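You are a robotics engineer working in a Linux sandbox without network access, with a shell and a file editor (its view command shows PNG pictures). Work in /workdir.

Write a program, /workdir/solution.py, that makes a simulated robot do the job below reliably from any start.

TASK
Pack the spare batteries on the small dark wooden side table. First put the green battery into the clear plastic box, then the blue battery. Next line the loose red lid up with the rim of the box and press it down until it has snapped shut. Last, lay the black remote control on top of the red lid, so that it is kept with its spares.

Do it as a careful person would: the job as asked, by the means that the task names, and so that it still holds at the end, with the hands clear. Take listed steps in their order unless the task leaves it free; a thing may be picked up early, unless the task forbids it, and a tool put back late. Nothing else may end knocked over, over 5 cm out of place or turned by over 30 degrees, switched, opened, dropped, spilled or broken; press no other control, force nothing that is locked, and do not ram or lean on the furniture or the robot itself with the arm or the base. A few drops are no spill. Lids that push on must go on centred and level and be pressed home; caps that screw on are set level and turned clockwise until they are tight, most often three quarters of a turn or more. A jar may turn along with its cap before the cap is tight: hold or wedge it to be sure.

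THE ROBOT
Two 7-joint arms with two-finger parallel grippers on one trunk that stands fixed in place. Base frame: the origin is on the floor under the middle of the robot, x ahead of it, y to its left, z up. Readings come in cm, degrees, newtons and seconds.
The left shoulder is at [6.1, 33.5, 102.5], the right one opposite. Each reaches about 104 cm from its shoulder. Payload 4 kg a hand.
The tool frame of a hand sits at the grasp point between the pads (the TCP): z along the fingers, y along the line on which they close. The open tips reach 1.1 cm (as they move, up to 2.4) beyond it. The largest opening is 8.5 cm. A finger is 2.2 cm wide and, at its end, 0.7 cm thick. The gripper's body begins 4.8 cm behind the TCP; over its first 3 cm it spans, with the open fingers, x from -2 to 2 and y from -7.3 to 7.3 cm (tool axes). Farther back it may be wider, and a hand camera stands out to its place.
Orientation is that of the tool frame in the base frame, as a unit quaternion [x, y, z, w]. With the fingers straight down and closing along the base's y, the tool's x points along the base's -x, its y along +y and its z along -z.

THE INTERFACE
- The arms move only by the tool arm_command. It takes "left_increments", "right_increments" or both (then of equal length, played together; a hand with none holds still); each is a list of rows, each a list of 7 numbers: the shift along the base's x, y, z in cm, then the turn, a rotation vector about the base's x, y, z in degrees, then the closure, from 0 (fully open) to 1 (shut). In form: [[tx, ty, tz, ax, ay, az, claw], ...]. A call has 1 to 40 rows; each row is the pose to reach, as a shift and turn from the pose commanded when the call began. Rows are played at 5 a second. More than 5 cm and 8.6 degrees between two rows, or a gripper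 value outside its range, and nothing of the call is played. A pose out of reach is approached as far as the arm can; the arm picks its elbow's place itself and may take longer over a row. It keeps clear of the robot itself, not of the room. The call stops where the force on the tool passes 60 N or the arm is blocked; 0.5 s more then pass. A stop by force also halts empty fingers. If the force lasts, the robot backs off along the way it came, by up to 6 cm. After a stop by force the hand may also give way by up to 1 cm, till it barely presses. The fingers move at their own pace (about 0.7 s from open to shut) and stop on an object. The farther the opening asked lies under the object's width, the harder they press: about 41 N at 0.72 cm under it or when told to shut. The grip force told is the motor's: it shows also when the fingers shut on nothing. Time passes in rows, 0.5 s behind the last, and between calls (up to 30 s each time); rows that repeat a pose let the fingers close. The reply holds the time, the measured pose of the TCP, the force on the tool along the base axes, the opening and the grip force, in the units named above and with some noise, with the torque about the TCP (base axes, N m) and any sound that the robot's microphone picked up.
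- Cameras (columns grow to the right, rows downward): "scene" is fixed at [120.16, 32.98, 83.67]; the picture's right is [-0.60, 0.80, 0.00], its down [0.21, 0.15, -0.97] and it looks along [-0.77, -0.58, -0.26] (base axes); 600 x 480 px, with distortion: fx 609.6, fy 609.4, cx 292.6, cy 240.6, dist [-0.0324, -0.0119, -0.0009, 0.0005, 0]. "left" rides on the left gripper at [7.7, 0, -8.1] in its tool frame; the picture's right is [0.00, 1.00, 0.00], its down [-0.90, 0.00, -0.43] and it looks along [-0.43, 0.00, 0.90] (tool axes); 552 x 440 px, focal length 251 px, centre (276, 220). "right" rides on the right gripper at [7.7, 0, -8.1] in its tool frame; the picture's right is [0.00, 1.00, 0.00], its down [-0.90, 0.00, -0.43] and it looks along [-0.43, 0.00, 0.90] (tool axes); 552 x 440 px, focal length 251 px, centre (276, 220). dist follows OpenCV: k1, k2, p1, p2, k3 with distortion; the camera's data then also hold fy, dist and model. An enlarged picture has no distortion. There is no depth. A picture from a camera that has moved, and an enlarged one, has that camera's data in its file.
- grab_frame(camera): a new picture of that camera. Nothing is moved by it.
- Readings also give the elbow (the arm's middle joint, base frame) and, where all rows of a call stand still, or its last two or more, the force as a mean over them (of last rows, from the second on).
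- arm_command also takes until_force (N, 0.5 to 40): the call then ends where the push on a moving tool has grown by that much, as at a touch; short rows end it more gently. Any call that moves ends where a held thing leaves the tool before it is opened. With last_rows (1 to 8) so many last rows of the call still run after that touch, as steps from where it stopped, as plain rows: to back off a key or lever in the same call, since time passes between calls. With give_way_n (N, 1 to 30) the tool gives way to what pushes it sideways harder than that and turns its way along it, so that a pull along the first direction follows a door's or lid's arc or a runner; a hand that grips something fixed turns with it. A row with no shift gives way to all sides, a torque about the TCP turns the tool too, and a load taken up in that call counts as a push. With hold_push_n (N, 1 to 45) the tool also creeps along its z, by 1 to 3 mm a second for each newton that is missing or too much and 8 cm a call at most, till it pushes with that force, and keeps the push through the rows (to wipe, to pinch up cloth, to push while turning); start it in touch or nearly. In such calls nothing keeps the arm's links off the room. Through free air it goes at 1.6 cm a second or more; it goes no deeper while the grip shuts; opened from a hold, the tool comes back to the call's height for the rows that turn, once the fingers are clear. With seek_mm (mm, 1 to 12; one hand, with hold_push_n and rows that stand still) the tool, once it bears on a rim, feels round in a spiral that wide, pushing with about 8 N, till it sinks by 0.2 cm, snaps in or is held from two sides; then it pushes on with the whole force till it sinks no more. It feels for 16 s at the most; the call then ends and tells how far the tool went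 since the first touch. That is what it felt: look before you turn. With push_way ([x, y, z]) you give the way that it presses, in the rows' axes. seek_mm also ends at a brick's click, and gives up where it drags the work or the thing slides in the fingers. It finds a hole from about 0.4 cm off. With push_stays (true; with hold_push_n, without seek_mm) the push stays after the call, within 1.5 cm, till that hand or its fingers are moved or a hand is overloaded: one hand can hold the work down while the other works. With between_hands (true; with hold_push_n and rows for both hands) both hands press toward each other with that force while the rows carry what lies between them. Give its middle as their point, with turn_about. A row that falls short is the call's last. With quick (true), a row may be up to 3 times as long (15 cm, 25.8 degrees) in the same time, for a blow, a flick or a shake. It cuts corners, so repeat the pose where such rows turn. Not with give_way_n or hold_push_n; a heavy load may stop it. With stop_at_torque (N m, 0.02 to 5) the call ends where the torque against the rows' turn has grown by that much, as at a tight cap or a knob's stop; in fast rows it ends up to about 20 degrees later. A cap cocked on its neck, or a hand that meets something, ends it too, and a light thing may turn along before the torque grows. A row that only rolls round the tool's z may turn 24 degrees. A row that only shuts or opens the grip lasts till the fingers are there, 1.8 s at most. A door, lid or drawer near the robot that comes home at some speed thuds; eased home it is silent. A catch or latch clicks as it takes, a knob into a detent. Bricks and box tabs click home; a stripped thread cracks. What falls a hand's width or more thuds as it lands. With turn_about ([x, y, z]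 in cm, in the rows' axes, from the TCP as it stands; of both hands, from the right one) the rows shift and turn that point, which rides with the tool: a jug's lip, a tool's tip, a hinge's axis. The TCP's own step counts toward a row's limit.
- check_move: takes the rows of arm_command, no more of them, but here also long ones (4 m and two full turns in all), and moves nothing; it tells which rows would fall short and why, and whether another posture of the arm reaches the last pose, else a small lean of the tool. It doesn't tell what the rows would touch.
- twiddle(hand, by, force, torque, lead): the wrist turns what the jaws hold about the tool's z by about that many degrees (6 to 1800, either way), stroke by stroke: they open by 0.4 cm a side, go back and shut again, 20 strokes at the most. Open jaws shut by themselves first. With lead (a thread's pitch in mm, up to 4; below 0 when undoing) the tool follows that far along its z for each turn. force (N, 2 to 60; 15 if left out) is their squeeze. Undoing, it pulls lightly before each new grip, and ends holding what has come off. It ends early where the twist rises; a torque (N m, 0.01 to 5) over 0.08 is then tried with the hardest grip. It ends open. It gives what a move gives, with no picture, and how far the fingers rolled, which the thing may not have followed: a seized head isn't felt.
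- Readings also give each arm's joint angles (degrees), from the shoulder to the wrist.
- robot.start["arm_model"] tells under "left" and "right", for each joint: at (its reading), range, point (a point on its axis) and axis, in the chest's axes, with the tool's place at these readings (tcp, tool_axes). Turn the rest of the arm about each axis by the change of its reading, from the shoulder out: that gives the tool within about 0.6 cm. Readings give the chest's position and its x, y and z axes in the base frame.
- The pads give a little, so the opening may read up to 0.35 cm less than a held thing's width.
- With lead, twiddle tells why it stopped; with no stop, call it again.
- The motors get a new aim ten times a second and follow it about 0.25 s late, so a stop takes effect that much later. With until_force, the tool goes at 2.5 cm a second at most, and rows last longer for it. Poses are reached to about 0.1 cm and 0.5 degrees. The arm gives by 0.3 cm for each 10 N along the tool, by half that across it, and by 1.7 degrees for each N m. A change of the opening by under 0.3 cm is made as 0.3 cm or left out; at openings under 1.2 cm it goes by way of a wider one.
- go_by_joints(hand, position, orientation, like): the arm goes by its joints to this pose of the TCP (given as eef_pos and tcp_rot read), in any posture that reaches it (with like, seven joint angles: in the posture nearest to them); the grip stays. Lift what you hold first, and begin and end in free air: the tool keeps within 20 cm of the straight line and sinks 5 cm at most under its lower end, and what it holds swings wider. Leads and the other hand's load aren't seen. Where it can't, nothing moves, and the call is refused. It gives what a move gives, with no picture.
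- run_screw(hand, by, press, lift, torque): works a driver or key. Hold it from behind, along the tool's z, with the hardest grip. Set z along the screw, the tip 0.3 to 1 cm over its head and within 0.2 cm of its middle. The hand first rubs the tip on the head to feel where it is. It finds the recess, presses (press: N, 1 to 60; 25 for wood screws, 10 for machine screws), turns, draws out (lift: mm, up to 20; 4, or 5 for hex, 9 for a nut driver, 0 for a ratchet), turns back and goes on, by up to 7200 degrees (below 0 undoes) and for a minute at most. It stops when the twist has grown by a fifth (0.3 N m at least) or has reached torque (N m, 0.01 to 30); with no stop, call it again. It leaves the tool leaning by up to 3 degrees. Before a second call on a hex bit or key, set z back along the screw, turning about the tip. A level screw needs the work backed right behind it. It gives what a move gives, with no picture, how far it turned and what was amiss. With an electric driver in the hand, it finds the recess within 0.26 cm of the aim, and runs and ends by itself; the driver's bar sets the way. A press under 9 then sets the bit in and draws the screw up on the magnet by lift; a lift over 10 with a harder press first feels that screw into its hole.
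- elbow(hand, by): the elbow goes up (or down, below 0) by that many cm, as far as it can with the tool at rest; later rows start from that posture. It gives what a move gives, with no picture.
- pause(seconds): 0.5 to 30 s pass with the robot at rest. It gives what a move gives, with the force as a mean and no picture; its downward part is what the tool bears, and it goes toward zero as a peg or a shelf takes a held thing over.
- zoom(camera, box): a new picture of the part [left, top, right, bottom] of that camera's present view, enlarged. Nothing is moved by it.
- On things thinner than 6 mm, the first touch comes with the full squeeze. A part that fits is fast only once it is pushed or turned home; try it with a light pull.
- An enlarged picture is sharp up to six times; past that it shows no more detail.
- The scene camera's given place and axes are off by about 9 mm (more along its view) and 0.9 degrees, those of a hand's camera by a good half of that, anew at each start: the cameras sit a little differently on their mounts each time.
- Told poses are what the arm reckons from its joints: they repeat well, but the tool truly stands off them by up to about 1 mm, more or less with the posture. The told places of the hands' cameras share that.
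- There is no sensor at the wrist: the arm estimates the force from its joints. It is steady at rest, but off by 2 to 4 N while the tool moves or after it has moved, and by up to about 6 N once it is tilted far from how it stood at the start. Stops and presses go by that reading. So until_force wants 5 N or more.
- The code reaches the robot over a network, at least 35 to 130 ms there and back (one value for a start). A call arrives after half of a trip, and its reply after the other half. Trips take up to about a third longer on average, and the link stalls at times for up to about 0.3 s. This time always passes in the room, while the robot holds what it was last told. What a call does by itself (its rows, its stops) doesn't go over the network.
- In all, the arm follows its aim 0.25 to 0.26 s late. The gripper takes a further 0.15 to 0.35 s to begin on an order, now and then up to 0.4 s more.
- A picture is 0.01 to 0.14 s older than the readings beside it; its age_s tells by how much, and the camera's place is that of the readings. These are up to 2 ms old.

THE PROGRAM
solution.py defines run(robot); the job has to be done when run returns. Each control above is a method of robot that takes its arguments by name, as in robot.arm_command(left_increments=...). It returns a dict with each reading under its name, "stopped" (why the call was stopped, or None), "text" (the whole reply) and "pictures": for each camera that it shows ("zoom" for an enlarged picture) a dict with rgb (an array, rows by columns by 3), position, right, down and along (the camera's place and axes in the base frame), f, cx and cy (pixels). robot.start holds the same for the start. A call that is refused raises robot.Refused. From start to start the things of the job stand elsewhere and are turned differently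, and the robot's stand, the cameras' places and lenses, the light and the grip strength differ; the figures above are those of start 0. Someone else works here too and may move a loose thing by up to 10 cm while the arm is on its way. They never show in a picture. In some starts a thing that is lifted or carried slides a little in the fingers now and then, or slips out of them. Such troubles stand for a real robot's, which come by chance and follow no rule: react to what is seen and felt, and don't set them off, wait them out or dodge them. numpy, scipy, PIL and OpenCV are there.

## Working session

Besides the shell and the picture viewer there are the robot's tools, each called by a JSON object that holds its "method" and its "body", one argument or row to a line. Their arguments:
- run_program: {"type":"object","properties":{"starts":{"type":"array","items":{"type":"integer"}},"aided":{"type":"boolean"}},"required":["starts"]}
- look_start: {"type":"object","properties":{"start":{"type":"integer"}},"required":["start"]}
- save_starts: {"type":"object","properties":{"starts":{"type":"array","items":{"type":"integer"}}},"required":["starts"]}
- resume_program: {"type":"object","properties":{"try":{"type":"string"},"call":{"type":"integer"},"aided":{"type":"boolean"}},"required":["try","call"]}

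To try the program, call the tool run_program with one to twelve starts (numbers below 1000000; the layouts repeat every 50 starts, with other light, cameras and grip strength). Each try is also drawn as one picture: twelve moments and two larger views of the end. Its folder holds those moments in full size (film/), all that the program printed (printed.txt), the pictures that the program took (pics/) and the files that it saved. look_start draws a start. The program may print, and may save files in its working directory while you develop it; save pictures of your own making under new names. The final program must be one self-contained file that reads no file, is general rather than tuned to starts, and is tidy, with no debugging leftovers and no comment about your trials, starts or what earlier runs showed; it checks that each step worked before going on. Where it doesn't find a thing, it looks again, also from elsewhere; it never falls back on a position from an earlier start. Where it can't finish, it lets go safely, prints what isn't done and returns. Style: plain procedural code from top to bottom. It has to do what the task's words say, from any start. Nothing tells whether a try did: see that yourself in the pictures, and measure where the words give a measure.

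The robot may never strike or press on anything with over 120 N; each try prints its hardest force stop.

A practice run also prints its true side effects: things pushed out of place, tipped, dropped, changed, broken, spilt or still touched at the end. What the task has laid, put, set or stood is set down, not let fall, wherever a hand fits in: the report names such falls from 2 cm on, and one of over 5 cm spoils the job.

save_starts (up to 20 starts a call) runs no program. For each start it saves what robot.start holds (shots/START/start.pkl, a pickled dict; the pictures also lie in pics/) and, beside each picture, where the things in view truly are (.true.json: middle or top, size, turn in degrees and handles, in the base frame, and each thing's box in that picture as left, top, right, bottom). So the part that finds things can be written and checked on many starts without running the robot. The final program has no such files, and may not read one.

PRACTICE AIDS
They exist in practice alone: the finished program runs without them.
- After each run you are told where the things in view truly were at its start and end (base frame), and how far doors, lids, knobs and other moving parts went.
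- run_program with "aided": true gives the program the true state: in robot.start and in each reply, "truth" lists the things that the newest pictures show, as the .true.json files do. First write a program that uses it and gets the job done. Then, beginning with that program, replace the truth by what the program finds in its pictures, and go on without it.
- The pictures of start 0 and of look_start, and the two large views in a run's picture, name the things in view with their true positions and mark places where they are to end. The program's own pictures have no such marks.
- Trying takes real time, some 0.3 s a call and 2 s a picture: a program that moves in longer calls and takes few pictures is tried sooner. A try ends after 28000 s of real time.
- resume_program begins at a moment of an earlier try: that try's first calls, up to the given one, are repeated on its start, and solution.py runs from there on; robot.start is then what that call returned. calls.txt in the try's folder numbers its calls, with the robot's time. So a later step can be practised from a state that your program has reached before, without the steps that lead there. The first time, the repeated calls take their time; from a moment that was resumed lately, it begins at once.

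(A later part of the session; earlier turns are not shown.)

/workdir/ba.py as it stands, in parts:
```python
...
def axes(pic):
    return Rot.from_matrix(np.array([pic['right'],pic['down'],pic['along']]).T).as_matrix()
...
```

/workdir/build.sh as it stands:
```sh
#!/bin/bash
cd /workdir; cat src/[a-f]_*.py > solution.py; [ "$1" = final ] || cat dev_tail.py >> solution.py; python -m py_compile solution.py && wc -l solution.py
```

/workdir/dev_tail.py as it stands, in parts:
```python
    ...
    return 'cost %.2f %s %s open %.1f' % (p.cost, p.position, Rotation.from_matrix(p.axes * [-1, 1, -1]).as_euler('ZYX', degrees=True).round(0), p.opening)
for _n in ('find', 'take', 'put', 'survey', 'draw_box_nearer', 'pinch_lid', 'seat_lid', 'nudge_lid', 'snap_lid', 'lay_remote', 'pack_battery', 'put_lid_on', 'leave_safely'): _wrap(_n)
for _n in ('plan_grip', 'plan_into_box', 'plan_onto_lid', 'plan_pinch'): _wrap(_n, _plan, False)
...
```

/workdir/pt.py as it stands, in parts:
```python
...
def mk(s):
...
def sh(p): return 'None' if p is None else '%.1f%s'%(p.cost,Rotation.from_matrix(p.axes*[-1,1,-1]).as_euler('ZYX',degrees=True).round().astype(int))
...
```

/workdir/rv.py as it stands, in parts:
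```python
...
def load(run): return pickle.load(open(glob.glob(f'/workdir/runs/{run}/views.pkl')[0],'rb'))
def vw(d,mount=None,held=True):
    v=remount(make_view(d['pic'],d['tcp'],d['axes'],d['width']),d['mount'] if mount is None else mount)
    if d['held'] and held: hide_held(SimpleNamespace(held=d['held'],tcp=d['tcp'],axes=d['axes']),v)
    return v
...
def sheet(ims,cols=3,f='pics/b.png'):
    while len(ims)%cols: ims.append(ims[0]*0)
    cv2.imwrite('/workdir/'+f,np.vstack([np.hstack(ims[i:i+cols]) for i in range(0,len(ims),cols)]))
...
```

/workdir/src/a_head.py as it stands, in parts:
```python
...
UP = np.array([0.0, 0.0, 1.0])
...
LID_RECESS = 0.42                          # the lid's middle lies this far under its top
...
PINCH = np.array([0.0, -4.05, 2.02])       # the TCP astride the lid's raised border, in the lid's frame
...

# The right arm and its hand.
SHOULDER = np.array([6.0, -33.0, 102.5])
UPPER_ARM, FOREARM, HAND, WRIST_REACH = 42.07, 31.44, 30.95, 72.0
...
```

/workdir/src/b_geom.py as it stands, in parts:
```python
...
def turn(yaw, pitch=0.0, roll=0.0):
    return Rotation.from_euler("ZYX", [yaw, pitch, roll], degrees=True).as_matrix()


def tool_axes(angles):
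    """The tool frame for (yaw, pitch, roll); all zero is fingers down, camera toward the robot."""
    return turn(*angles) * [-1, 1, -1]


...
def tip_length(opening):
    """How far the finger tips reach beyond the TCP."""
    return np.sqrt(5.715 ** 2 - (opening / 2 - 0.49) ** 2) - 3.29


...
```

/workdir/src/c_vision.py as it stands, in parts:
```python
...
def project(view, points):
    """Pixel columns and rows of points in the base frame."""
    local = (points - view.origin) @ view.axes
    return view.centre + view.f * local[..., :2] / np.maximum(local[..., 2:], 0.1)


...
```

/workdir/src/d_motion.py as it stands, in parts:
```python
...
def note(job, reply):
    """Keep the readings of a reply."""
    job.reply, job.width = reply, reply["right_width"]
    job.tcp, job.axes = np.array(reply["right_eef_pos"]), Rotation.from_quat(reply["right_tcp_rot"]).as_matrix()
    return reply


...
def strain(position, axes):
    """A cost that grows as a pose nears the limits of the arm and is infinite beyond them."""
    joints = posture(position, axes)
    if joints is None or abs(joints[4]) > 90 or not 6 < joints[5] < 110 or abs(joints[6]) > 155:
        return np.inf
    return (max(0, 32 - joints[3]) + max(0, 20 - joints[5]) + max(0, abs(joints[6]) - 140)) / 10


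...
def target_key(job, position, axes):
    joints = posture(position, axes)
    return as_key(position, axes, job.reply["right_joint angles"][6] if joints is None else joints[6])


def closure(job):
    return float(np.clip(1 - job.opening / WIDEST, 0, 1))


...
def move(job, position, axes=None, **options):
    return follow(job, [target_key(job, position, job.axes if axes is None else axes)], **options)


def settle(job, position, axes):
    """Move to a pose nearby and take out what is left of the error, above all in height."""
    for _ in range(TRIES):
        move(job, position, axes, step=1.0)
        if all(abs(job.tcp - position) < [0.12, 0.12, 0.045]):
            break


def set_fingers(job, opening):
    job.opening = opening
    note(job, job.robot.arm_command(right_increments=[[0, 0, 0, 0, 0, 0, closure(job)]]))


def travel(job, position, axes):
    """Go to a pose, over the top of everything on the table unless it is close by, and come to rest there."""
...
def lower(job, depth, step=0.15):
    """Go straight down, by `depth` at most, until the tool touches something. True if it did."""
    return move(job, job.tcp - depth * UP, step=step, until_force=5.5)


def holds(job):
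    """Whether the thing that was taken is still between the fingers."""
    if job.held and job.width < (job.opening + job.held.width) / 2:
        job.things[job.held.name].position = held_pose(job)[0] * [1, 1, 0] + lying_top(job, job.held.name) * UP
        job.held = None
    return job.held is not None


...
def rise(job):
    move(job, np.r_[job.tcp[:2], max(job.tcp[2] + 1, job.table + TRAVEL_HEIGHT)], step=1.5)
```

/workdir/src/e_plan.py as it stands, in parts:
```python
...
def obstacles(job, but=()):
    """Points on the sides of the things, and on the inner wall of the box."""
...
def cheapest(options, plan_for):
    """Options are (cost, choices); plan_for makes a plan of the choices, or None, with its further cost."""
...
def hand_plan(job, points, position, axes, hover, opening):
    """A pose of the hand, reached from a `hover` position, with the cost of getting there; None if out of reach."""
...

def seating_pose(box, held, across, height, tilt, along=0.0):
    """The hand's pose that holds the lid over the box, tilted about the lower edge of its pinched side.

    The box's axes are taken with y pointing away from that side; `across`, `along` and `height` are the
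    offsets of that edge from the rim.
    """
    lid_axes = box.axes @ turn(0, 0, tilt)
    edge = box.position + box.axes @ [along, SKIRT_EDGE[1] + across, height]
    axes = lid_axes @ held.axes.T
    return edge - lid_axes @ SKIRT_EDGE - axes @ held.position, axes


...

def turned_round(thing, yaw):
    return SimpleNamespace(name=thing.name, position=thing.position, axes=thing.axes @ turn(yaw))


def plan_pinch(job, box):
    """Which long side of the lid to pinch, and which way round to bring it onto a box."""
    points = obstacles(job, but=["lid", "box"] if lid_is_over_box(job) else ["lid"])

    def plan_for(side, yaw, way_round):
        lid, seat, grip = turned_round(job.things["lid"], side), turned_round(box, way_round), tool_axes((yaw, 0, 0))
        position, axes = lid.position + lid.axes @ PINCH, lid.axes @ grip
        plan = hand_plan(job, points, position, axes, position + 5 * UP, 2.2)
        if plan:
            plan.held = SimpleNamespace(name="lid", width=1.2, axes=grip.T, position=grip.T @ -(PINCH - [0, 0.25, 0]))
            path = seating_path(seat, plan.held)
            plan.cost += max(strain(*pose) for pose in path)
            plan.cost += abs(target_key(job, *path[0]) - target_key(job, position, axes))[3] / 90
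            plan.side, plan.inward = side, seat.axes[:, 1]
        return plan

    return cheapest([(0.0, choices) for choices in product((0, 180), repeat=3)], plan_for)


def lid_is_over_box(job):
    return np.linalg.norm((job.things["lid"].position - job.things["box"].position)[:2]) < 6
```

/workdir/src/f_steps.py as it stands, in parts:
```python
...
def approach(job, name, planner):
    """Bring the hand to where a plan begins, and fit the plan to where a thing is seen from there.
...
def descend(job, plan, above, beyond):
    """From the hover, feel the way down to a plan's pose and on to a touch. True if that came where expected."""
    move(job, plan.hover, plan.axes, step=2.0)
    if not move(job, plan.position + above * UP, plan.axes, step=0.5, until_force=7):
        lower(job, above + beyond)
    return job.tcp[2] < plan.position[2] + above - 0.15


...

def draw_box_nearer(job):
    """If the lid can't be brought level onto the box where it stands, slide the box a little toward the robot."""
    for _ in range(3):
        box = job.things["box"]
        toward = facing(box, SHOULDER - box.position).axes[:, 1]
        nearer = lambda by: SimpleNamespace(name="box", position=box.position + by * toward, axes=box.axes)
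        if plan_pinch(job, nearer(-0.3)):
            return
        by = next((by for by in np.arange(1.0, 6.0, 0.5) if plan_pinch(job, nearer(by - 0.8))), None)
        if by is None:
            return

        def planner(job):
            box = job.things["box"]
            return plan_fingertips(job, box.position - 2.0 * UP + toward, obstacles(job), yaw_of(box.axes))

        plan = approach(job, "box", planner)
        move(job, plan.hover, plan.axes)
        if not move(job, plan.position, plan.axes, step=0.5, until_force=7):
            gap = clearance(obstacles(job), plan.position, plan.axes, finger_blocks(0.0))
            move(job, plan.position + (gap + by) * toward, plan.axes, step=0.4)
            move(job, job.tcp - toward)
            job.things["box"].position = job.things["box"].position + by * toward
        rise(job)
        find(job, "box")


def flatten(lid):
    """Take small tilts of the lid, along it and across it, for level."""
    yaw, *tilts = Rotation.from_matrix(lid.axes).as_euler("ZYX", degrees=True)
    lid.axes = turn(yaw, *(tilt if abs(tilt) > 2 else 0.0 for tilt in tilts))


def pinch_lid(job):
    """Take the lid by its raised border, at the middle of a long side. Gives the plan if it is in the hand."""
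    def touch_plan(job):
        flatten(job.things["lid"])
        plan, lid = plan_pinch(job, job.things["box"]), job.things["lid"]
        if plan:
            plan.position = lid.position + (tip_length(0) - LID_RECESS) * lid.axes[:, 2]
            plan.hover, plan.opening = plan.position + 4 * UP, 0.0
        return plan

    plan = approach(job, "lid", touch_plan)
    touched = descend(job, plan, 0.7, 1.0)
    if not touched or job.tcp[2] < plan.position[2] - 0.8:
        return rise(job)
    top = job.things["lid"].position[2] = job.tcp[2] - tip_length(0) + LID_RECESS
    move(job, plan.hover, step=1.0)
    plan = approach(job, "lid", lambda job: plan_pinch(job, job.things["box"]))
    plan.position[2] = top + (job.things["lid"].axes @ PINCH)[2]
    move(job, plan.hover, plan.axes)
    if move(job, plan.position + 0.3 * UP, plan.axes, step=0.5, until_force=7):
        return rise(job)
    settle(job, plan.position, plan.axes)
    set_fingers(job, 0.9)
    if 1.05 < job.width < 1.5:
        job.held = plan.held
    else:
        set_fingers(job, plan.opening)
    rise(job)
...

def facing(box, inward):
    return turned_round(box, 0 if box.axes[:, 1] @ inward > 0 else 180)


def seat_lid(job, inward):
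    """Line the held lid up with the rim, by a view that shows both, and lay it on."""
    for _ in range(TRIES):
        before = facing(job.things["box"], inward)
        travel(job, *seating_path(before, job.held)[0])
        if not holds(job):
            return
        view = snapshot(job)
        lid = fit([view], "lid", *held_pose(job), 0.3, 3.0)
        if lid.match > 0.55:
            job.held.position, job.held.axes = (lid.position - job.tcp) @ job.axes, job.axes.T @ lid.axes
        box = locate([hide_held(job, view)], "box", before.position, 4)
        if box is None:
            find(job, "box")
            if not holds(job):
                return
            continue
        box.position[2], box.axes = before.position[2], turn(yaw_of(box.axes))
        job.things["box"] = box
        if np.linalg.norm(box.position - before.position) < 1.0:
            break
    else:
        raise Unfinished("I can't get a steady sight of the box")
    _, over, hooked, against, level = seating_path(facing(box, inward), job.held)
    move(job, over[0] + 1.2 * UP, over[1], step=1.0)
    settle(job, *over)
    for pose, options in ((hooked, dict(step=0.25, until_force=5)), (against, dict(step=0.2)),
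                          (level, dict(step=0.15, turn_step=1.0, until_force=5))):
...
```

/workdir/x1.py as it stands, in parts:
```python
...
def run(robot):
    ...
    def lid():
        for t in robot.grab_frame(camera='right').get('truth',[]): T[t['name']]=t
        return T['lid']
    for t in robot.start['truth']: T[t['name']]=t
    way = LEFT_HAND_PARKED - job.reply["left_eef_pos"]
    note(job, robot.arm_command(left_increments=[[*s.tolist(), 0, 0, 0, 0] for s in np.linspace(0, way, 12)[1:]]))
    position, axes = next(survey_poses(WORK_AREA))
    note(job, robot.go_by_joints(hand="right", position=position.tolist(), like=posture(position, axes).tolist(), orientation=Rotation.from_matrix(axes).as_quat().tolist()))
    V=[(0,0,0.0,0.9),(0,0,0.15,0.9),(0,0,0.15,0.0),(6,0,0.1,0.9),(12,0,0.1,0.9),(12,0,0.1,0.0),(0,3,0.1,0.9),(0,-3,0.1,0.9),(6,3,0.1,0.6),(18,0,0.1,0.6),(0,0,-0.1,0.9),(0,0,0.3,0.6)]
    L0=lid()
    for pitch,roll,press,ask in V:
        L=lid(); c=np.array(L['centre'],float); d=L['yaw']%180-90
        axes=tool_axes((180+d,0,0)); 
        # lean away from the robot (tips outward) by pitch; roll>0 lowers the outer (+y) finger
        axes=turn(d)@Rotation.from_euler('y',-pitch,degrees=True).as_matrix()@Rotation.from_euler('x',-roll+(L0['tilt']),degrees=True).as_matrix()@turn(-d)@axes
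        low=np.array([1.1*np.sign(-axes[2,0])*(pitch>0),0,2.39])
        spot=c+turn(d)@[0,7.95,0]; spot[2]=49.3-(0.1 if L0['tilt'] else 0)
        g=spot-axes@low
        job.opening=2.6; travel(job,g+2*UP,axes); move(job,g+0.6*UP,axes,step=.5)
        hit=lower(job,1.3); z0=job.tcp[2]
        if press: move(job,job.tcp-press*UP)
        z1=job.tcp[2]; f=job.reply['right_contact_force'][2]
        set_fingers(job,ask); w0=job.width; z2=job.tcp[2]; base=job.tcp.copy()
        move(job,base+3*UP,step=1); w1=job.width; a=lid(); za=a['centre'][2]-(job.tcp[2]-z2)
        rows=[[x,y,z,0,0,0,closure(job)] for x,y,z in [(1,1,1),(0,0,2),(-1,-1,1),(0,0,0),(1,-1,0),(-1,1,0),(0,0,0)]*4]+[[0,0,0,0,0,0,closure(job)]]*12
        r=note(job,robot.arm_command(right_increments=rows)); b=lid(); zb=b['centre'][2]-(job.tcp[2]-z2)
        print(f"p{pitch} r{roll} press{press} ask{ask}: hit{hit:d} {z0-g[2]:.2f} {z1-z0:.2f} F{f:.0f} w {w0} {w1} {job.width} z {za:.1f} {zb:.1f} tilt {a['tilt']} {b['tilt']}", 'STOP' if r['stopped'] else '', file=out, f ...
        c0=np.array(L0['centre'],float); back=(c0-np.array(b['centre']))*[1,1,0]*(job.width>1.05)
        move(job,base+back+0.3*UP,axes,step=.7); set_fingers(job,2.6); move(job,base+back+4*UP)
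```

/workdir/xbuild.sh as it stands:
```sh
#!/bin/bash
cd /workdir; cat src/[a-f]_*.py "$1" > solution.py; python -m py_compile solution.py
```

```bash
cd /workdir && tail -n 20 runs/022_*/res.txt
```

```text
==> runs/022_start0/res.txt <==
p0 r0 press0.0 ask0.9: hit1 -0.01 0.00 F-0 w 1.21 1.21 1.21 z 48.8 48.8 tilt 0 0 
p0 r0 press0.15 ask0.9: hit1 0.00 -0.02 F2 w 1.21 1.21 1.21 z 48.8 48.9 tilt 0 0 
p0 r0 press0.15 ask0.0: hit1 -0.01 -0.01 F2 w 1.21 1.21 0.0 z 48.9 46.1 tilt 0 0 STOP
p6 r0 press0.1 ask0.9: hit1 -0.01 -0.01 F2 w 1.24 1.24 1.21 z 48.8 48.3 tilt 0 4 
p12 r0 press0.1 ask0.9: hit1 -0.03 0.00 F1 w 1.21 1.21 1.21 z 48.8 48.8 tilt 0 0 
p12 r0 press0.1 ask0.0: hit1 0.00 -0.01 F2 w 1.21 1.21 1.21 z 48.8 48.9 tilt 0 0 
p0 r3 press0.1 ask0.9: hit1 -0.11 0.01 F2 w 1.21 1.21 0.96 z 48.9 45.4 tilt 0 0 STOP
p0 r-3 press0.1 ask0.9: hit1 0.09 -0.01 F1 w 1.21 1.21 1.43 z 48.9 45.9 tilt 0 0 STOP
p6 r3 press0.1 ask0.6: hit1 -0.11 0.01 F0 w 1.24 1.24 1.24 z 48.8 48.8 tilt 0 0 
p18 r0 press0.1 ask0.6: hit1 -0.01 -0.02 F1 w 1.21 1.21 0.56 z 48.9 46.1 tilt 0 0 STOP
p0 r0 press-0.1 ask0.9: hit1 0.00 0.10 F-1 w 1.21 1.21 1.21 z 48.8 48.8 tilt 0 0 
p0 r0 press0.3 ask0.6: hit1 -0.02 -0.02 F4 w 1.21 1.21 1.21 z 48.9 48.4 tilt 0 3 

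==> runs/022_start18/res.txt <==
p0 r0 press0.0 ask0.9: hit1 -0.02 0.00 F-1 w 1.2 1.2 0.84 z 48.9 45.9 tilt 0 0 STOP
p0 r0 press0.15 ask0.9: hit1 0.01 -0.01 F3 w 1.2 1.2 1.2 z 48.9 48.9 tilt 0 0 
p0 r0 press0.15 ask0.0: hit1 0.00 -0.02 F2 w 1.2 1.2 1.2 z 48.8 48.8 tilt 0 0 
p6 r0 press0.1 ask0.9: hit1 -0.01 -0.01 F0 w 1.24 1.24 1.2 z 48.8 48.8 tilt 0 0 
p12 r0 press0.1 ask0.9: hit1 -0.03 0.00 F-0 w 1.2 1.2 0.84 z 48.8 46.0 tilt 0 0 STOP
p12 r0 press0.1 ask0.0: hit1 -0.04 0.00 F0 w 1.2 0.0 0.0 z 46.0 46.0 tilt 0 0 
p0 r3 press0.1 ask0.9: hit1 -0.09 -0.01 F-0 w 1.2 0.92 0.92 z 46.1 46.0 tilt 0 0 
p0 r-3 press0.1 ask0.9: hit1 0.09 -0.01 F0 w 1.2 1.2 1.2 z 48.9 47.9 tilt 0 7 
p6 r3 press0.1 ask0.6: hit1 -0.08 -0.03 F1 w 1.2 0.6 0.6 z 46.0 46.0 tilt 0 0 
p18 r0 press0.1 ask0.6: hit1 -0.02 -0.01 F1 w 1.2 1.2 0.6 z 48.8 45.9 tilt 0 0 STOP
p0 r0 press-0.1 ask0.9: hit1 -0.01 0.07 F-2 w 1.2 1.2 0.84 z 48.8 45.9 tilt 0 0 STOP
p0 r0 press0.3 ask0.6: hit1 -0.02 -0.02 F2 w 1.2 1.2 1.2 z 48.8 48.9 tilt 0 0 

==> runs/022_start27/res.txt <==
p0 r0 press0.0 ask0.9: hit1 -0.01 0.00 F3 w 1.19 1.19 1.19 z 48.8 48.8 tilt 0 0 
p0 r0 press0.15 ask0.9: hit1 -0.16 -0.01 F4 w 1.19 1.19 0.36 z 48.3 45.5 tilt 4 4 STOP
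p0 r0 press0.15 ask0.0: hit1 -0.17 -0.02 F3 w 1.19 1.19 1.19 z 48.3 48.7 tilt 4 1 
p6 r0 press0.1 ask0.9: hit1 -0.03 -0.01 F2 w 1.3 1.19 1.19 z 48.4 47.8 tilt 5 7 
p12 r0 press0.1 ask0.9: hit1 -0.15 0.01 F0 w 1.19 1.19 1.19 z 48.3 48.3 tilt 4 4 
p12 r0 press0.1 ask0.0: hit1 -0.15 0.00 F1 w 1.19 1.19 1.19 z 48.3 47.8 tilt 4 6 
p0 r3 press0.1 ask0.9: hit1 -0.20 0.00 F2 w 1.22 1.22 1.19 z 48.3 48.6 tilt 4 1 
p0 r-3 press0.1 ask0.9: hit1 -0.06 0.00 F2 w 1.19 1.19 1.19 z 48.4 47.8 tilt 4 7 
p6 r3 press0.1 ask0.6: hit1 -0.25 -0.01 F2 w 1.3 1.3 0.0 z 48.4 45.5 tilt 4 4 STOP
p18 r0 press0.1 ask0.6: hit1 -0.15 -0.01 F0 w 1.19 1.19 1.19 z 48.2 48.4 tilt 4 4 
p0 r0 press-0.1 ask0.9: hit1 -0.16 0.12 F-1 w 1.19 1.19 1.19 z 48.2 47.7 tilt 4 6 
p0 r0 press0.3 ask0.6: hit1 -0.13 -0.02 F5 w 1.19 1.19 0.61 z 48.4 45.7 tilt 4 4 STOP

==> runs/022_start5/res.txt <==
p0 r0 press0.0 ask0.9: hit1 0.07 0.00 F1 w 1.21 1.21 1.21 z 48.3 48.3 tilt 4 4 
p0 r0 press0.15 ask0.9: hit1 0.08 -0.01 F3 w 1.21 1.21 1.21 z 48.3 47.8 tilt 4 7 
p0 r0 press0.15 ask0.0: hit1 0.05 -0.02 F4 w 1.21 1.21 1.21 z 48.4 48.1 tilt 4 6 
p6 r0 press0.1 ask0.9: hit1 0.07 -0.01 F3 w 1.29 1.21 1.21 z 48.0 48.0 tilt 7 7 
p12 r0 press0.1 ask0.9: hit1 0.06 -0.01 F2 w 1.21 1.21 1.21 z 48.3 47.7 tilt 4 8 
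p12 r0 press0.1 ask0.0: hit1 0.08 -0.01 F3 w 1.21 1.21 1.21 z 48.3 47.6 tilt 4 8 
p0 r3 press0.1 ask0.9: hit1 -0.02 0.00 F2 w 1.21 1.21 1.21 z 48.3 47.9 tilt 4 6 
p0 r-3 press0.1 ask0.9: hit1 0.14 -0.01 F3 w 1.21 1.21 1.21 z 48.3 48.3 tilt 4 4 
p6 r3 press0.1 ask0.6: hit1 -0.03 0.00 F1 w 1.4 1.21 1.21 z 47.9 48.4 tilt 7 5 
p18 r0 press0.1 ask0.6: hit1 0.06 -0.01 F2 w 1.21 1.21 1.21 z 48.3 48.4 tilt 4 4 
p0 r0 press-0.1 ask0.9: hit1 0.08 0.08 F0 w 1.21 1.21 1.21 z 48.3 48.3 tilt 4 4 
p0 r0 press0.3 ask0.6: hit1 0.06 -0.04 F7 w 1.21 1.21 1.21 z 48.4 48.4 tilt 3 4 
```

```bash
cd /workdir && python - <<'E'
from rv import *
V=load('021_start0')
ims=[]
for d in V[:5]:
    v=vw(d); th=V[6]['things']['lid']
    for sgn in (1,-1):
        c=project(v,th.position+th.axes@[8.5*sgn,0,-1.2]).astype(int)
        im=np.pad(v.rgb,((50,50),(50,50),(0,0)))[c[1]+15:c[1]+85,c[0]+15:c[0]+85,::-1]
        ims.append(cv2.resize(im,(280,280),interpolation=cv2.INTER_CUBIC))
sheet(ims,5)
E
ls pics | head -80 | tr '\n' ' '
```

```text
b.png c.png m_left.png m_right.png m_scene.png z.png z2.png 
```

View /workdir/pics/b.png

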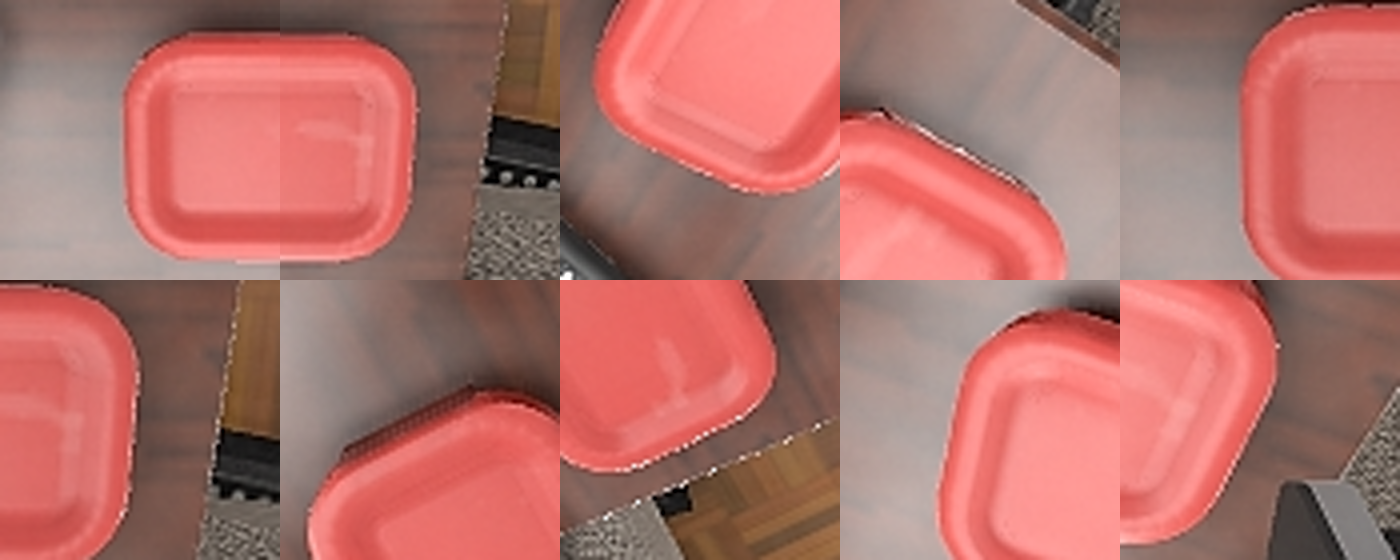

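```bash
cd /workdir && python - <<'E'
s=open('x1.py').read()
head=s[:s.index("    V=[(0,0")]
open('x2.py','w').write(head+'''    L0=lid()
    for kind,ask,shake in [('side',0.9,0),('end',0.9,0),('side',0.9,1),('end',0.9,1),('side',0.0,1),('end',0.0,1),('side',0.9,1),('side',0.6,1)]:
        L=lid(); c=np.array(L['centre'],float); d=L['yaw']%180-90
        axes=tool_axes((180+d+(90 if kind=='side' else 0),0,0))
        g=c+turn(d)@([0,7.95,0] if kind=='end' else [-4.05,0,0]); g[2]=51.72
        job.opening=2.6 if kind=='end' else 2.2; travel(job,g+2*UP,axes); move(job,g+0.4*UP,axes,step=.5)
        if kind=='end': lower(job,1.3)
        else: settle(job,g,axes)
        set_fingers(job,ask); z2=job.tcp[2]; base=job.tcp.copy()
        move(job,base+3*UP,step=1); seq=[]
        for i in range(10):
            rows=[[x*shake,y*shake,z*shake,0,0,0,closure(job)] for x,y,z in [(1,1,1),(0,0,2),(-1,-1,1),(0,0,0),(1,-1,0),(-1,1,0),(0,0,0)]]
            r=note(job,robot.arm_command(right_increments=rows))
            b=[t for t in r['truth'] if t['name']=='lid'][0]
            seq.append('%.1f/%d'%(b['centre'][2]-(job.tcp[2]-z2),b['tilt']))
            if job.width<1.05 or r['stopped']: break
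        print(kind,ask,'shake' if shake else 'still','z%.2f'%z2,*seq,'LOST' if job.width<1.05 or r['stopped'] else '',file=out,flush=True)
        c0=np.array(L0['centre'],float); back=(c0-np.array(b['centre']))*[1,1,0]*(job.width>1.05)
        move(job,base+back+0.3*UP,axes,step=.7); set_fingers(job,2.6); move(job,base+back+4*UP)
''')
E
./xbuild.sh x2.py
```

```text
(no output)
```

{"method": "run_program", "body": {
  "starts": [18,0,2,4],
  "aided": true
}}

```text
start 18: the program ran to its end; ended at 251 s after 141 calls; force stops 0; side effects: none; picture: runs/023_start18/film.png
truly, at the start (base frame, cm): rechargeable battery middle [78.6, 4.0, 47.7], turned 0.0 degrees; food box middle [81.9, -20.7, 50.0], turned 109.0 degrees; rechargeable battery middle [74.1, -0.4, 47.7], turned -33.0 degrees; disc player remote middle [60.7, 3.3, 47.9], turned -73.0 degrees; lid middle [63.6, -15.0, 48.8], turned -90.0 degrees; disc player remote play button middle [64.4, 5.6, 49.0], slid to -0.0 (shut 0.0, open 0.2); disc player remote eject button middle [66.7, 6.3, 49.0], slid to -0.0 (shut 0.0, open 0.2); disc player remote stop button middle [65.0, 3.5, 49.0], slid to -0.0 (shut 0.0, open 0.2); grey cushion middle [27.1, -48.0, 52.3]
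truly, at the end (base frame, cm): rechargeable battery middle [78.6, 4.0, 47.7], turned 0.0 degrees; food box middle [81.9, -20.7, 50.0], turned 109.0 degrees; rechargeable battery middle [74.1, -0.4, 47.7], turned -33.0 degrees; disc player remote middle [60.7, 3.3, 47.9], turned -73.0 degrees; lid middle [64.6, -15.1, 48.8], turned -88.0 degrees; disc player remote stop button middle [65.0, 3.5, 49.0], slid to -0.0 (shut 0.0, open 0.2); disc player remote play button middle [64.4, 5.6, 49.0], slid to -0.0 (shut 0.0, open 0.2); disc player remote eject button middle [66.7, 6.3, 49.0], slid to -0.0 (shut 0.0, open 0.2); coaster middle [86.1, 2.0, 47.2], turned -90.0 degrees
truly, parts that move: disc player remote play button slides from 0 (shut) to 2 (open) mm: -0 at the start, -0 to -0 on the way, -0 at the end; disc player remote eject button slides from 0 (shut) to 2 (open) mm: -0 at the start, -0 to -0 on the way, -0 at the end; disc player remote stop button slides from 0 (shut) to 2 (open) mm: -0 at the start, -0 to -0 on the way, -0 at the end

start 0: the program ran to its end; ended at 234 s after 137 calls; force stops 0; side effects: none; picture: runs/023_start0/film.png
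truly, at the start (base frame, cm): rechargeable battery middle [73.6, 0.4, 47.7], turned 5.0 degrees; food box middle [78.6, -19.6, 50.0], turned 82.0 degrees; rechargeable battery middle [69.2, -18.4, 47.7], turned -13.0 degrees; disc player remote middle [56.5, 4.0, 47.9], turned -111.0 degrees; lid middle [58.4, -15.0, 48.8], turned -90.0 degrees; disc player remote play button middle [60.8, 3.5, 49.0], slid to -0.0 (shut 0.0, open 0.2); disc player remote stop button middle [60.0, 1.4, 49.0], slid to -0.0 (shut 0.0, open 0.2); disc player remote eject button middle [63.1, 2.6, 49.0], slid to -0.0 (shut 0.0, open 0.2); coaster middle [80.9, 2.0, 47.2], turned -90.0 degrees; grey cushion middle [22.1, -48.0, 52.3]
truly, at the end (base frame, cm): rechargeable battery middle [73.6, 0.4, 47.7], turned 5.0 degrees; food box middle [78.6, -19.6, 50.0], turned 82.0 degrees; rechargeable battery middle [69.2, -18.4, 47.7], turned -13.0 degrees; disc player remote middle [56.5, 4.0, 47.9], turned -111.0 degrees; lid middle [60.3, -14.5, 48.8], turned -86.0 degrees; disc player remote stop button middle [60.0, 1.4, 49.0], slid to -0.0 (shut 0.0, open 0.2); disc player remote play button middle [60.8, 3.5, 49.0], slid to -0.0 (shut 0.0, open 0.2); disc player remote eject button middle [63.1, 2.6, 49.0], slid to -0.0 (shut 0.0, open 0.2); coaster middle [80.9, 2.0, 47.2], turned -90.0 degrees
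truly, parts that move: disc player remote play button slides from 0 (shut) to 2 (open) mm: -0 at the start, -0 to -0 on the way, -0 at the end; disc player remote stop button slides from 0 (shut) to 2 (open) mm: -0 at the start, -0 to -0 on the way, -0 at the end; disc player remote eject button slides from 0 (shut) to 2 (open) mm: -0 at the start, -0 to -0 on the way, -0 at the end

start 2: the program ran to its end; ended at 275 s after 151 calls; force stops 0; side effects: none; picture: runs/023_start2/film.png
truly, at the start (base frame, cm): rechargeable battery middle [64.5, 1.4, 47.7], turned 0.0 degrees; food box middle [66.7, -20.0, 50.0], turned 104.0 degrees; rechargeable battery middle [61.0, -5.6, 47.7], turned -90.0 degrees; disc player remote middle [53.0, 0.4, 47.9], turned -90.0 degrees; lid middle [49.5, -17.6, 48.8], turned -90.0 degrees; disc player remote eject button middle [59.6, 1.5, 49.0], slid to -0.0 (shut 0.0, open 0.2); disc player remote play button middle [57.2, 1.5, 49.0], slid to -0.0 (shut 0.0, open 0.2); disc player remote stop button middle [57.2, -0.7, 49.0], slid to -0.0 (shut 0.0, open 0.2); coaster middle [72.0, -0.6, 47.2], turned -90.0 degrees; grey cushion middle [17.1, -53.0, 52.3]
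truly, at the end (base frame, cm): rechargeable battery middle [64.5, 1.4, 47.7], turned 0.0 degrees; food box middle [66.7, -20.0, 50.0], turned 104.0 degrees; rechargeable battery middle [61.0, -5.6, 47.7], turned -90.0 degrees; disc player remote middle [53.0, 0.4, 47.9], turned -90.0 degrees; lid middle [49.5, -17.6, 48.8], turned -91.0 degrees; disc player remote stop button middle [57.2, -0.7, 49.0], slid to -0.0 (shut 0.0, open 0.2); disc player remote play button middle [57.2, 1.5, 49.0], slid to -0.0 (shut 0.0, open 0.2); disc player remote eject button middle [59.6, 1.5, 49.0], slid to -0.0 (shut 0.0, open 0.2); coaster middle [72.0, -0.6, 47.2], turned -90.0 degrees
truly, parts that move: disc player remote eject button slides from 0 (shut) to 2 (open) mm: -0 at the start, -0 to -0 on the way, -0 at the end; disc player remote play button slides from 0 (shut) to 2 (open) mm: -0 at the start, -0 to -0 on the way, -0 at the end; disc player remote stop button slides from 0 (shut) to 2 (open) mm: -0 at the start, -0 to -0 on the way, -0 at the end

start 4: the program ran to its end; ended at 278 s after 155 calls; force stops 0; side effects: none; picture: runs/023_start4/film.png
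truly, at the start (base frame, cm): rechargeable battery middle [65.9, 5.8, 47.7], turned -54.0 degrees; food box middle [70.4, -15.5, 50.0], turned -101.0 degrees; rechargeable battery middle [56.3, -2.6, 47.7], turned 60.0 degrees; disc player remote middle [51.3, 5.1, 47.9], turned -97.0 degrees; lid middle [52.7, -15.0, 48.8], turned -90.0 degrees; disc player remote play button middle [55.6, 5.7, 49.0], slid to -0.0 (shut 0.0, open 0.2); disc player remote eject button middle [58.0, 5.4, 49.0], slid to -0.0 (shut 0.0, open 0.2); disc player remote stop button middle [55.3, 3.5, 49.0], slid to -0.0 (shut 0.0, open 0.2); coaster middle [75.2, 2.0, 47.2], turned -90.0 degrees
truly, at the end (base frame, cm): rechargeable battery middle [65.9, 5.8, 47.7], turned -54.0 degrees; food box middle [70.4, -15.5, 50.0], turned -101.0 degrees; rechargeable battery middle [56.3, -2.6, 47.7], turned 60.0 degrees; disc player remote middle [51.3, 5.1, 47.9], turned -97.0 degrees; lid middle [52.6, -14.9, 48.8], turned -90.0 degrees; disc player remote stop button middle [55.3, 3.5, 49.0], slid to -0.0 (shut 0.0, open 0.2); disc player remote play button middle [55.6, 5.7, 49.0], slid to -0.0 (shut 0.0, open 0.2); disc player remote eject button middle [58.0, 5.4, 49.0], slid to -0.0 (shut 0.0, open 0.2); coaster middle [75.2, 2.0, 47.2], turned -90.0 degrees
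truly, parts that move: disc player remote play button slides from 0 (shut) to 2 (open) mm: -0 at the start, -0 to -0 on the way, -0 at the end; disc player remote eject button slides from 0 (shut) to 2 (open) mm: -0 at the start, -0 to -0 on the way, -0 at the end; disc player remote stop button slides from 0 (shut) to 2 (open) mm: -0 at the start, -0 to -0 on the way, -0 at the end
```

```bash
cd /workdir && tail -n 20 runs/023_*/res.txt
```

```text
==> runs/023_start0/res.txt <==
side 0.9 still z51.76 48.8/0 48.8/0 48.8/0 48.8/0 48.8/0 48.8/0 48.8/0 48.8/0 48.8/0 48.8/0 
end 0.9 still z51.77 48.9/0 48.9/0 48.9/0 48.9/0 48.9/0 48.9/0 48.9/0 48.9/0 48.9/0 48.9/0 
side 0.9 shake z51.73 48.8/0 48.8/0 48.9/0 48.9/0 48.8/0 48.8/0 45.8/0 LOST
end 0.9 shake z51.77 48.9/0 48.9/0 48.9/0 48.8/0 48.9/0 48.9/0 45.9/0 LOST
side 0.0 shake z51.75 45.8/0 LOST
end 0.0 shake z51.73 48.8/0 48.8/0 48.8/0 48.8/0 48.8/0 48.8/0 48.8/0 48.1/5 48.0/4 45.7/0 LOST
side 0.9 shake z51.75 48.9/0 48.9/0 48.8/0 48.8/0 48.9/0 48.8/0 47.1/25 LOST
side 0.6 shake z51.72 48.8/0 48.8/0 48.8/0 48.8/0 48.8/0 48.8/0 45.8/0 LOST

==> runs/023_start18/res.txt <==
side 0.9 still z51.73 48.9/0 48.9/0 48.9/0 48.9/0 48.9/0 48.9/0 48.9/0 48.9/0 48.9/0 48.9/0 
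end 0.9 still z51.73 48.8/0 48.8/0 48.8/0 48.8/0 48.8/0 48.8/0 48.8/0 48.8/0 48.8/0 48.8/0 
side 0.9 shake z51.73 45.9/0 LOST
end 0.9 shake z51.76 48.9/0 48.9/0 48.8/0 48.8/0 45.9/0 LOST
side 0.0 shake z51.75 48.9/0 48.9/0 48.9/0 48.8/0 48.8/0 48.8/0 48.8/0 48.8/0 48.8/0 45.8/0 LOST
end 0.0 shake z51.74 48.5/2 48.5/2 48.5/2 48.4/2 48.4/2 48.4/2 48.4/2 48.5/3 48.4/3 48.4/3 
side 0.9 shake z51.74 48.8/0 48.9/0 48.8/0 48.8/0 48.9/0 48.9/0 48.9/0 48.8/0 48.8/0 48.8/0 
side 0.6 shake z51.73 48.8/0 48.8/0 48.9/0 48.8/0 48.8/0 48.8/0 48.8/0 48.9/0 45.8/0 LOST

==> runs/023_start2/res.txt <==
side 0.9 still z51.74 48.8/0 48.8/0 48.8/0 48.8/0 48.8/0 48.8/0 48.8/0 48.8/0 48.8/0 48.8/0 
end 0.9 still z51.80 48.9/0 48.8/0 48.8/0 48.8/0 48.8/0 48.9/0 48.9/0 48.9/0 48.9/0 48.9/0 
side 0.9 shake z51.73 48.8/0 48.9/0 48.8/0 48.8/0 48.8/0 48.8/0 48.8/0 48.8/0 48.6/2 48.6/2 
end 0.9 shake z51.76 48.8/0 48.8/0 48.8/0 48.8/0 48.8/0 47.4/8 LOST
side 0.0 shake z51.75 48.8/0 48.9/0 48.9/0 48.8/0 48.8/0 48.9/0 48.8/0 48.9/0 48.8/0 48.8/0 
end 0.0 shake z51.76 48.8/0 48.8/0 48.8/0 48.8/0 48.8/0 48.8/0 48.8/0 48.5/2 48.4/2 48.5/2 
side 0.9 shake z51.73 48.8/0 48.9/0 48.8/0 48.8/0 48.9/0 45.8/0 LOST
side 0.6 shake z51.75 48.8/0 48.9/0 48.8/0 48.9/0 48.9/0 48.8/0 48.8/0 48.8/0 48.8/0 48.8/0 

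==> runs/023_start4/res.txt <==
side 0.9 still z51.72 48.8/0 48.8/0 48.8/0 48.8/0 48.8/0 48.8/0 48.8/0 48.8/0 48.8/0 48.8/0 
end 0.9 still z51.75 48.8/0 48.8/0 48.8/0 48.8/0 48.8/0 48.8/0 48.8/0 48.8/0 48.8/0 48.8/0 
side 0.9 shake z51.73 48.8/0 48.8/0 48.8/0 48.8/0 48.8/0 48.9/0 48.8/0 48.8/0 48.8/0 48.8/0 
end 0.9 shake z51.73 48.9/0 48.9/0 48.8/0 48.8/0 48.8/0 48.8/0 48.8/0 48.8/0 48.8/0 48.9/0 
side 0.0 shake z51.74 48.8/0 48.9/0 48.9/0 48.8/0 48.8/0 48.8/0 48.8/0 48.9/0 48.8/0 48.8/0 
end 0.0 shake z51.80 48.8/0 48.9/0 48.9/0 48.9/0 48.8/0 48.8/0 48.9/0 48.8/0 48.8/0 48.8/0 
side 0.9 shake z51.73 48.9/0 48.8/0 48.8/0 48.9/0 48.8/0 48.8/0 48.8/0 48.9/0 48.8/0 48.8/0 
side 0.6 shake z51.79 48.8/0 48.8/0 48.8/0 48.8/0 48.8/0 48.8/0 48.8/0 48.9/0 48.8/0 48.8/0 
```

```bash
cd /workdir && cp -r src src_side && python - <<'E'
def cut(f,a,b,new):
    s=open(f).read(); i=s.index(a); j=s.index(b,i) if b else len(s); open(f,'w').write(s[:i]+new+s[j:])
def sub(f,a,b):
    s=open(f).read(); assert a in s,(f,a); open(f,'w').write(s.replace(a,b,1))
a,d,e,f='src/a_head.py','src/d_motion.py','src/e_plan.py','src/f_steps.py'
cut(a,'PINCH =','\n# The right arm','''PINCH = np.array([-7.9, 0.0, -LID_RECESS])  # the finger tips astride the raised border at an end, in the lid's frame
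SKIRT_EDGE = np.array([0.0, -4.65, -1.71])  # the lower edge of a long side of the lid
''')
cut(e,'def seating_pose','def turned_round','''def seating_pose(box, held, along, across, height, tilt):
    """The hand's pose that holds the lid over the box, tilted about the lower edge of one long side.

    `held.side` is 1 for the side at -y and -1 for the other; `along`, `across` (inward) and `height` are
    the offsets of that edge from the rim.
    """
    lid_axes, mirror = box.axes @ turn(0, 0, held.side * tilt), np.array([1, held.side, 1])
    edge = box.position + box.axes @ (mirror * [along, SKIRT_EDGE[1] + across, height])
    axes = lid_axes @ held.axes.T
    return edge - lid_axes @ (mirror * SKIRT_EDGE) - axes @ held.position, axes


def seating_path(box, held):
    """Sight the rim beside the lid; hook the low edge down outside it; push it against the rim; level out."""
    stages = ((1.0, 1.2, 2.0, 7), (0, -0.7, 1.0, 7), (0, -0.7, -0.28, 7), (0, 0.2, -0.28, 7), (0, 0.5, -0.55, 1.5))
    return [seating_pose(box, held, *stage) for stage in stages]


''')
cut(e,'def plan_pinch','def lid_is_over_box','''def plan_pinch(job):
    """Which end of the lid to pinch, how to lean the hand, and which way round to bring the lid onto the box."""
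    points = obstacles(job, but=["lid", "box"] if lid_is_over_box(job) else ["lid"])

    def plan_for(end, way_round, side, pitch):
        lid, box = turned_round(job.things["lid"], end), turned_round(job.things["box"], way_round)
        grip = tool_axes((90 * side, pitch, 0))  # the camera is on the side that goes down first
        offset = PINCH - grip @ [-1.1 * np.sign(pitch), 0, tip_length(1.2)]
        position, axes = lid.position + lid.axes @ offset, lid.axes @ grip
        plan = hand_plan(job, points, position, axes, position + 5 * lid.axes[:, 2], 2.6)
        if plan:
            plan.held = SimpleNamespace(name="lid", width=1.2, axes=grip.T, position=-offset @ grip, side=side)
            path = seating_path(box, plan.held)
            plan.cost += max(strain(*pose) for pose in path)
            plan.cost += abs(target_key(job, *path[0]) - target_key(job, position, axes))[3] / 90
            plan.lengthwise = box.axes[:, 0]
        return plan

    choices = product((0, 180), (0, 180), (1, -1), range(-24, 25, 4))
    return cheapest([((choice[3] / 10) ** 2, choice) for choice in choices], plan_for)


''')
cut(f,'def draw_box_nearer','def flatten','')
cut(f,'def pinch_lid','def seat_lid','''def pinch_lid(job):
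    """Take the lid by its raised border, at the middle of an end. Gives the plan if it is in the hand."""
    flatten(job.things["lid"])
    plan = approach(job, "lid", plan_pinch)
    if descend(job, plan, 0.7, 1.0):
        move(job, job.tcp - 0.1 * UP)
        set_fingers(job, 0.8)
        if 1.05 < job.width < 1.5:
            job.held = plan.held
        else:
            set_fingers(job, plan.opening)
    rise(job)
    return plan if holds(job) else None


def facing(box, lengthwise):
    return turned_round(box, 0 if box.axes[:, 0] @ lengthwise > 0 else 180)


''')
s=open(f).read().replace('def seat_lid(job, inward)','def seat_lid(job, lengthwise)').replace('facing(job.things["box"], inward)','facing(job.things["box"], lengthwise)').replace('facing(box, inward)','facing(box, lengthwise)').replace('plan.inward','plan.lengthwise').replace('    draw_box_nearer(job)\n','').replace('if np.linalg.norm(box.position - before.position) < 1.0','if np.linalg.norm(box.position - before.position) < 1.0')
open(f,'w').write(s)
s=open('dev_tail.py').read().replace("'draw_box_nearer', ",""); open('dev_tail.py','w').write(s)
E
cat > pt2.py <<'E'
from pt import *
print(tool_axes((90,10,0)))
for s in range(30):
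    job=mk(s); p=plan_pinch(job)
    if p is None: print(s,None); continue
    box=facing(job.things['box'],p.lengthwise); P=seating_path(box,p.held)
    print(s,sh(p),p.held.side,(p.position-job.things['lid'].position).round(1),'->',[target_key(job,*q)[3:].round().astype(int).tolist() for q in (P[0],P[-1])],[round(strain(*q),1) for q in P])
E
python pt2.py
```

```text
[[-0.   -1.   -0.  ]
 [-0.98  0.   -0.17]
 [ 0.17  0.   -0.98]]
0 5.3[180 -16   0] 1 [-0.4 -7.9  2.2] -> [[352, -23, 0], [352, -17, 0]] [0.0, 0.0, 0.0, 0.0, np.float64(0.7)]
1 1.3[180  -8   0] 1 [-0.8 -7.9  2.1] -> [[127, -15, 0], [127, -9, 0]] [0.0, 0.0, 0.0, 0.0, 0.0]
2 0.4[-180   -4    0] -1 [-0.9  7.9  2.1] -> [[194, -11, 0], [194, -5, 0]] [0.0, 0.0, 0.0, 0.0, 0.0]
3 0.7[180   0   0] 1 [ 0.  -7.9  2. ] -> [[122, -7, 0], [122, -1, 0]] [0.0, 0.0, 0.0, 0.0, 0.0]
4 0.6[180  -4   0] 1 [-0.9 -7.9  2.1] -> [[169, -11, 0], [169, -5, 0]] [0.0, np.float64(0.0), np.float64(0.2), 0.0, 0.0]
5 5.7[-180  -16    0] -1 [-0.4  7.9  2.2] -> [[345, -23, 0], [345, -17, 0]] [np.float64(0.2), 0.0, 0.0, np.float64(0.0), np.float64(1.2)]
6 1.1[-180    0    0] -1 [0.  7.9 2. ] -> [[276, -7, 0], [276, -1, 0]] [0.0, 0.0, 0.0, 0.0, 0.0]
7 0.4[180  -4   0] 1 [-0.9 -7.9  2.1] -> [[180, -11, 0], [180, -5, 0]] [0.0, 0.0, np.float64(0.2), 0.0, 0.0]
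8 1.0[180  -8   0] 1 [-0.8 -7.9  2.1] -> [[162, -15, 0], [162, -9, 0]] [0.0, 0.0, np.float64(0.1), 0.0, 0.0]
9 0.9[-180    0    0] -1 [0.  7.9 2. ] -> [[255, -7, 0], [255, -1, 0]] [0.0, 0.0, 0.0, 0.0, 0.0]
10 1.1[180  -4   0] 1 [-0.9 -7.9  2.1] -> [[106, -11, 0], [106, -6, 0]] [0.0, 0.0, 0.0, 0.0, 0.0]
11 0.7[-180   -4    0] -1 [-0.9  7.9  2.1] -> [[208, -11, 0], [208, -6, 0]] [0.0, 0.0, 0.0, 0.0, 0.0]
12 1.4[180  -8   0] 1 [-0.8 -7.9  2.1] -> [[116, -15, 0], [116, -9, 0]] [0.0, 0.0, 0.0, 0.0, 0.0]
13 0.6[180   0   0] 1 [ 0.  -7.9  2. ] -> [[131, -7, 0], [131, -1, 0]] [0.0, 0.0, 0.0, 0.0, 0.0]
14 1.4[-180    8    0] -1 [0.8 7.9 2.1] -> [[206, 1, 0], [206, 7, 0]] [0.0, 0.0, np.float64(0.0), 0.0, 0.0]
15 0.8[180   4   0] 1 [ 0.9 -7.9  2.1] -> [[175, -3, 0], [175, 3, 0]] [0.0, 0.0, np.float64(0.1), 0.0, 0.0]
16 1.2[180  -4   0] 1 [-0.9 -7.9  2.1] -> [[127, -11, 0], [127, -6, 0]] [0.0, 0.0, 0.0, 0.0, 0.0]
17 1.1[-180    0    0] -1 [0.  7.9 2. ] -> [[273, -7, 0], [273, -1, 0]] [0.0, 0.0, 0.0, 0.0, 0.0]
18 None
19 0.3[180  -4   0] 1 [-0.9 -7.9  2.1] -> [[171, -11, 0], [171, -6, 0]] [0.0, 0.0, 0.0, 0.0, 0.0]
20 5.6[-180   20    0] -1 [0.2 7.9 2.2] -> [[199, 13, 0], [199, 19, 0]] [0.0, np.float64(0.2), np.float64(0.3), 0.0, 0.0]
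21 1.0[180  -4   0] 1 [-0.9 -7.9  2.1] -> [[114, -11, 0], [114, -6, 0]] [0.0, 0.0, 0.0, 0.0, 0.0]
22 2.3[180   4   0] 1 [ 0.9 -7.9  2.1] -> [[160, -3, 0], [160, 3, 0]] [0.0, np.float64(0.6), np.float64(0.7), np.float64(0.2), 0.0]
23 4.0[-180   -8    0] -1 [-0.8  7.9  2.1] -> [[341, -15, 0], [341, -10, 0]] [np.float64(0.8), np.float64(0.6), np.float64(0.6), np.float64(0.7), np.float64(1.4)]
24 5.4[180 -16   0] 1 [-0.4 -7.9  2.2] -> [[351, -23, 0], [351, -17, 0]] [0.0, 0.0, 0.0, 0.0, np.float64(0.8)]
25 0.8[-180    0    0] -1 [0.  7.9 2. ] -> [[246, -7, 0], [246, -2, 0]] [0.0, 0.0, 0.0, 0.0, 0.0]
26 1.3[-180   -4    0] -1 [-0.9  7.9  2.1] -> [[259, -11, 0], [259, -5, 0]] [0.0, 0.0, 0.0, 0.0, 0.0]
27 0.4[180  -4   0] 1 [-0.9 -7.9  2.1] -> [[180, -11, 0], [180, -5, 0]] [0.0, np.float64(0.0), np.float64(0.2), 0.0, 0.0]
28 0.5[-180   -4    0] -1 [-0.9  7.9  2.1] -> [[203, -11, 0], [203, -5, 0]] [0.0, 0.0, 0.0, 0.0, 0.0]
29 2.1[-180   -4    0] -1 [-0.9  7.9  2.1] -> [[331, -11, 0], [331, -6, 0]] [0.0, 0.0, 0.0, 0.0, np.float64(0.2)]
```

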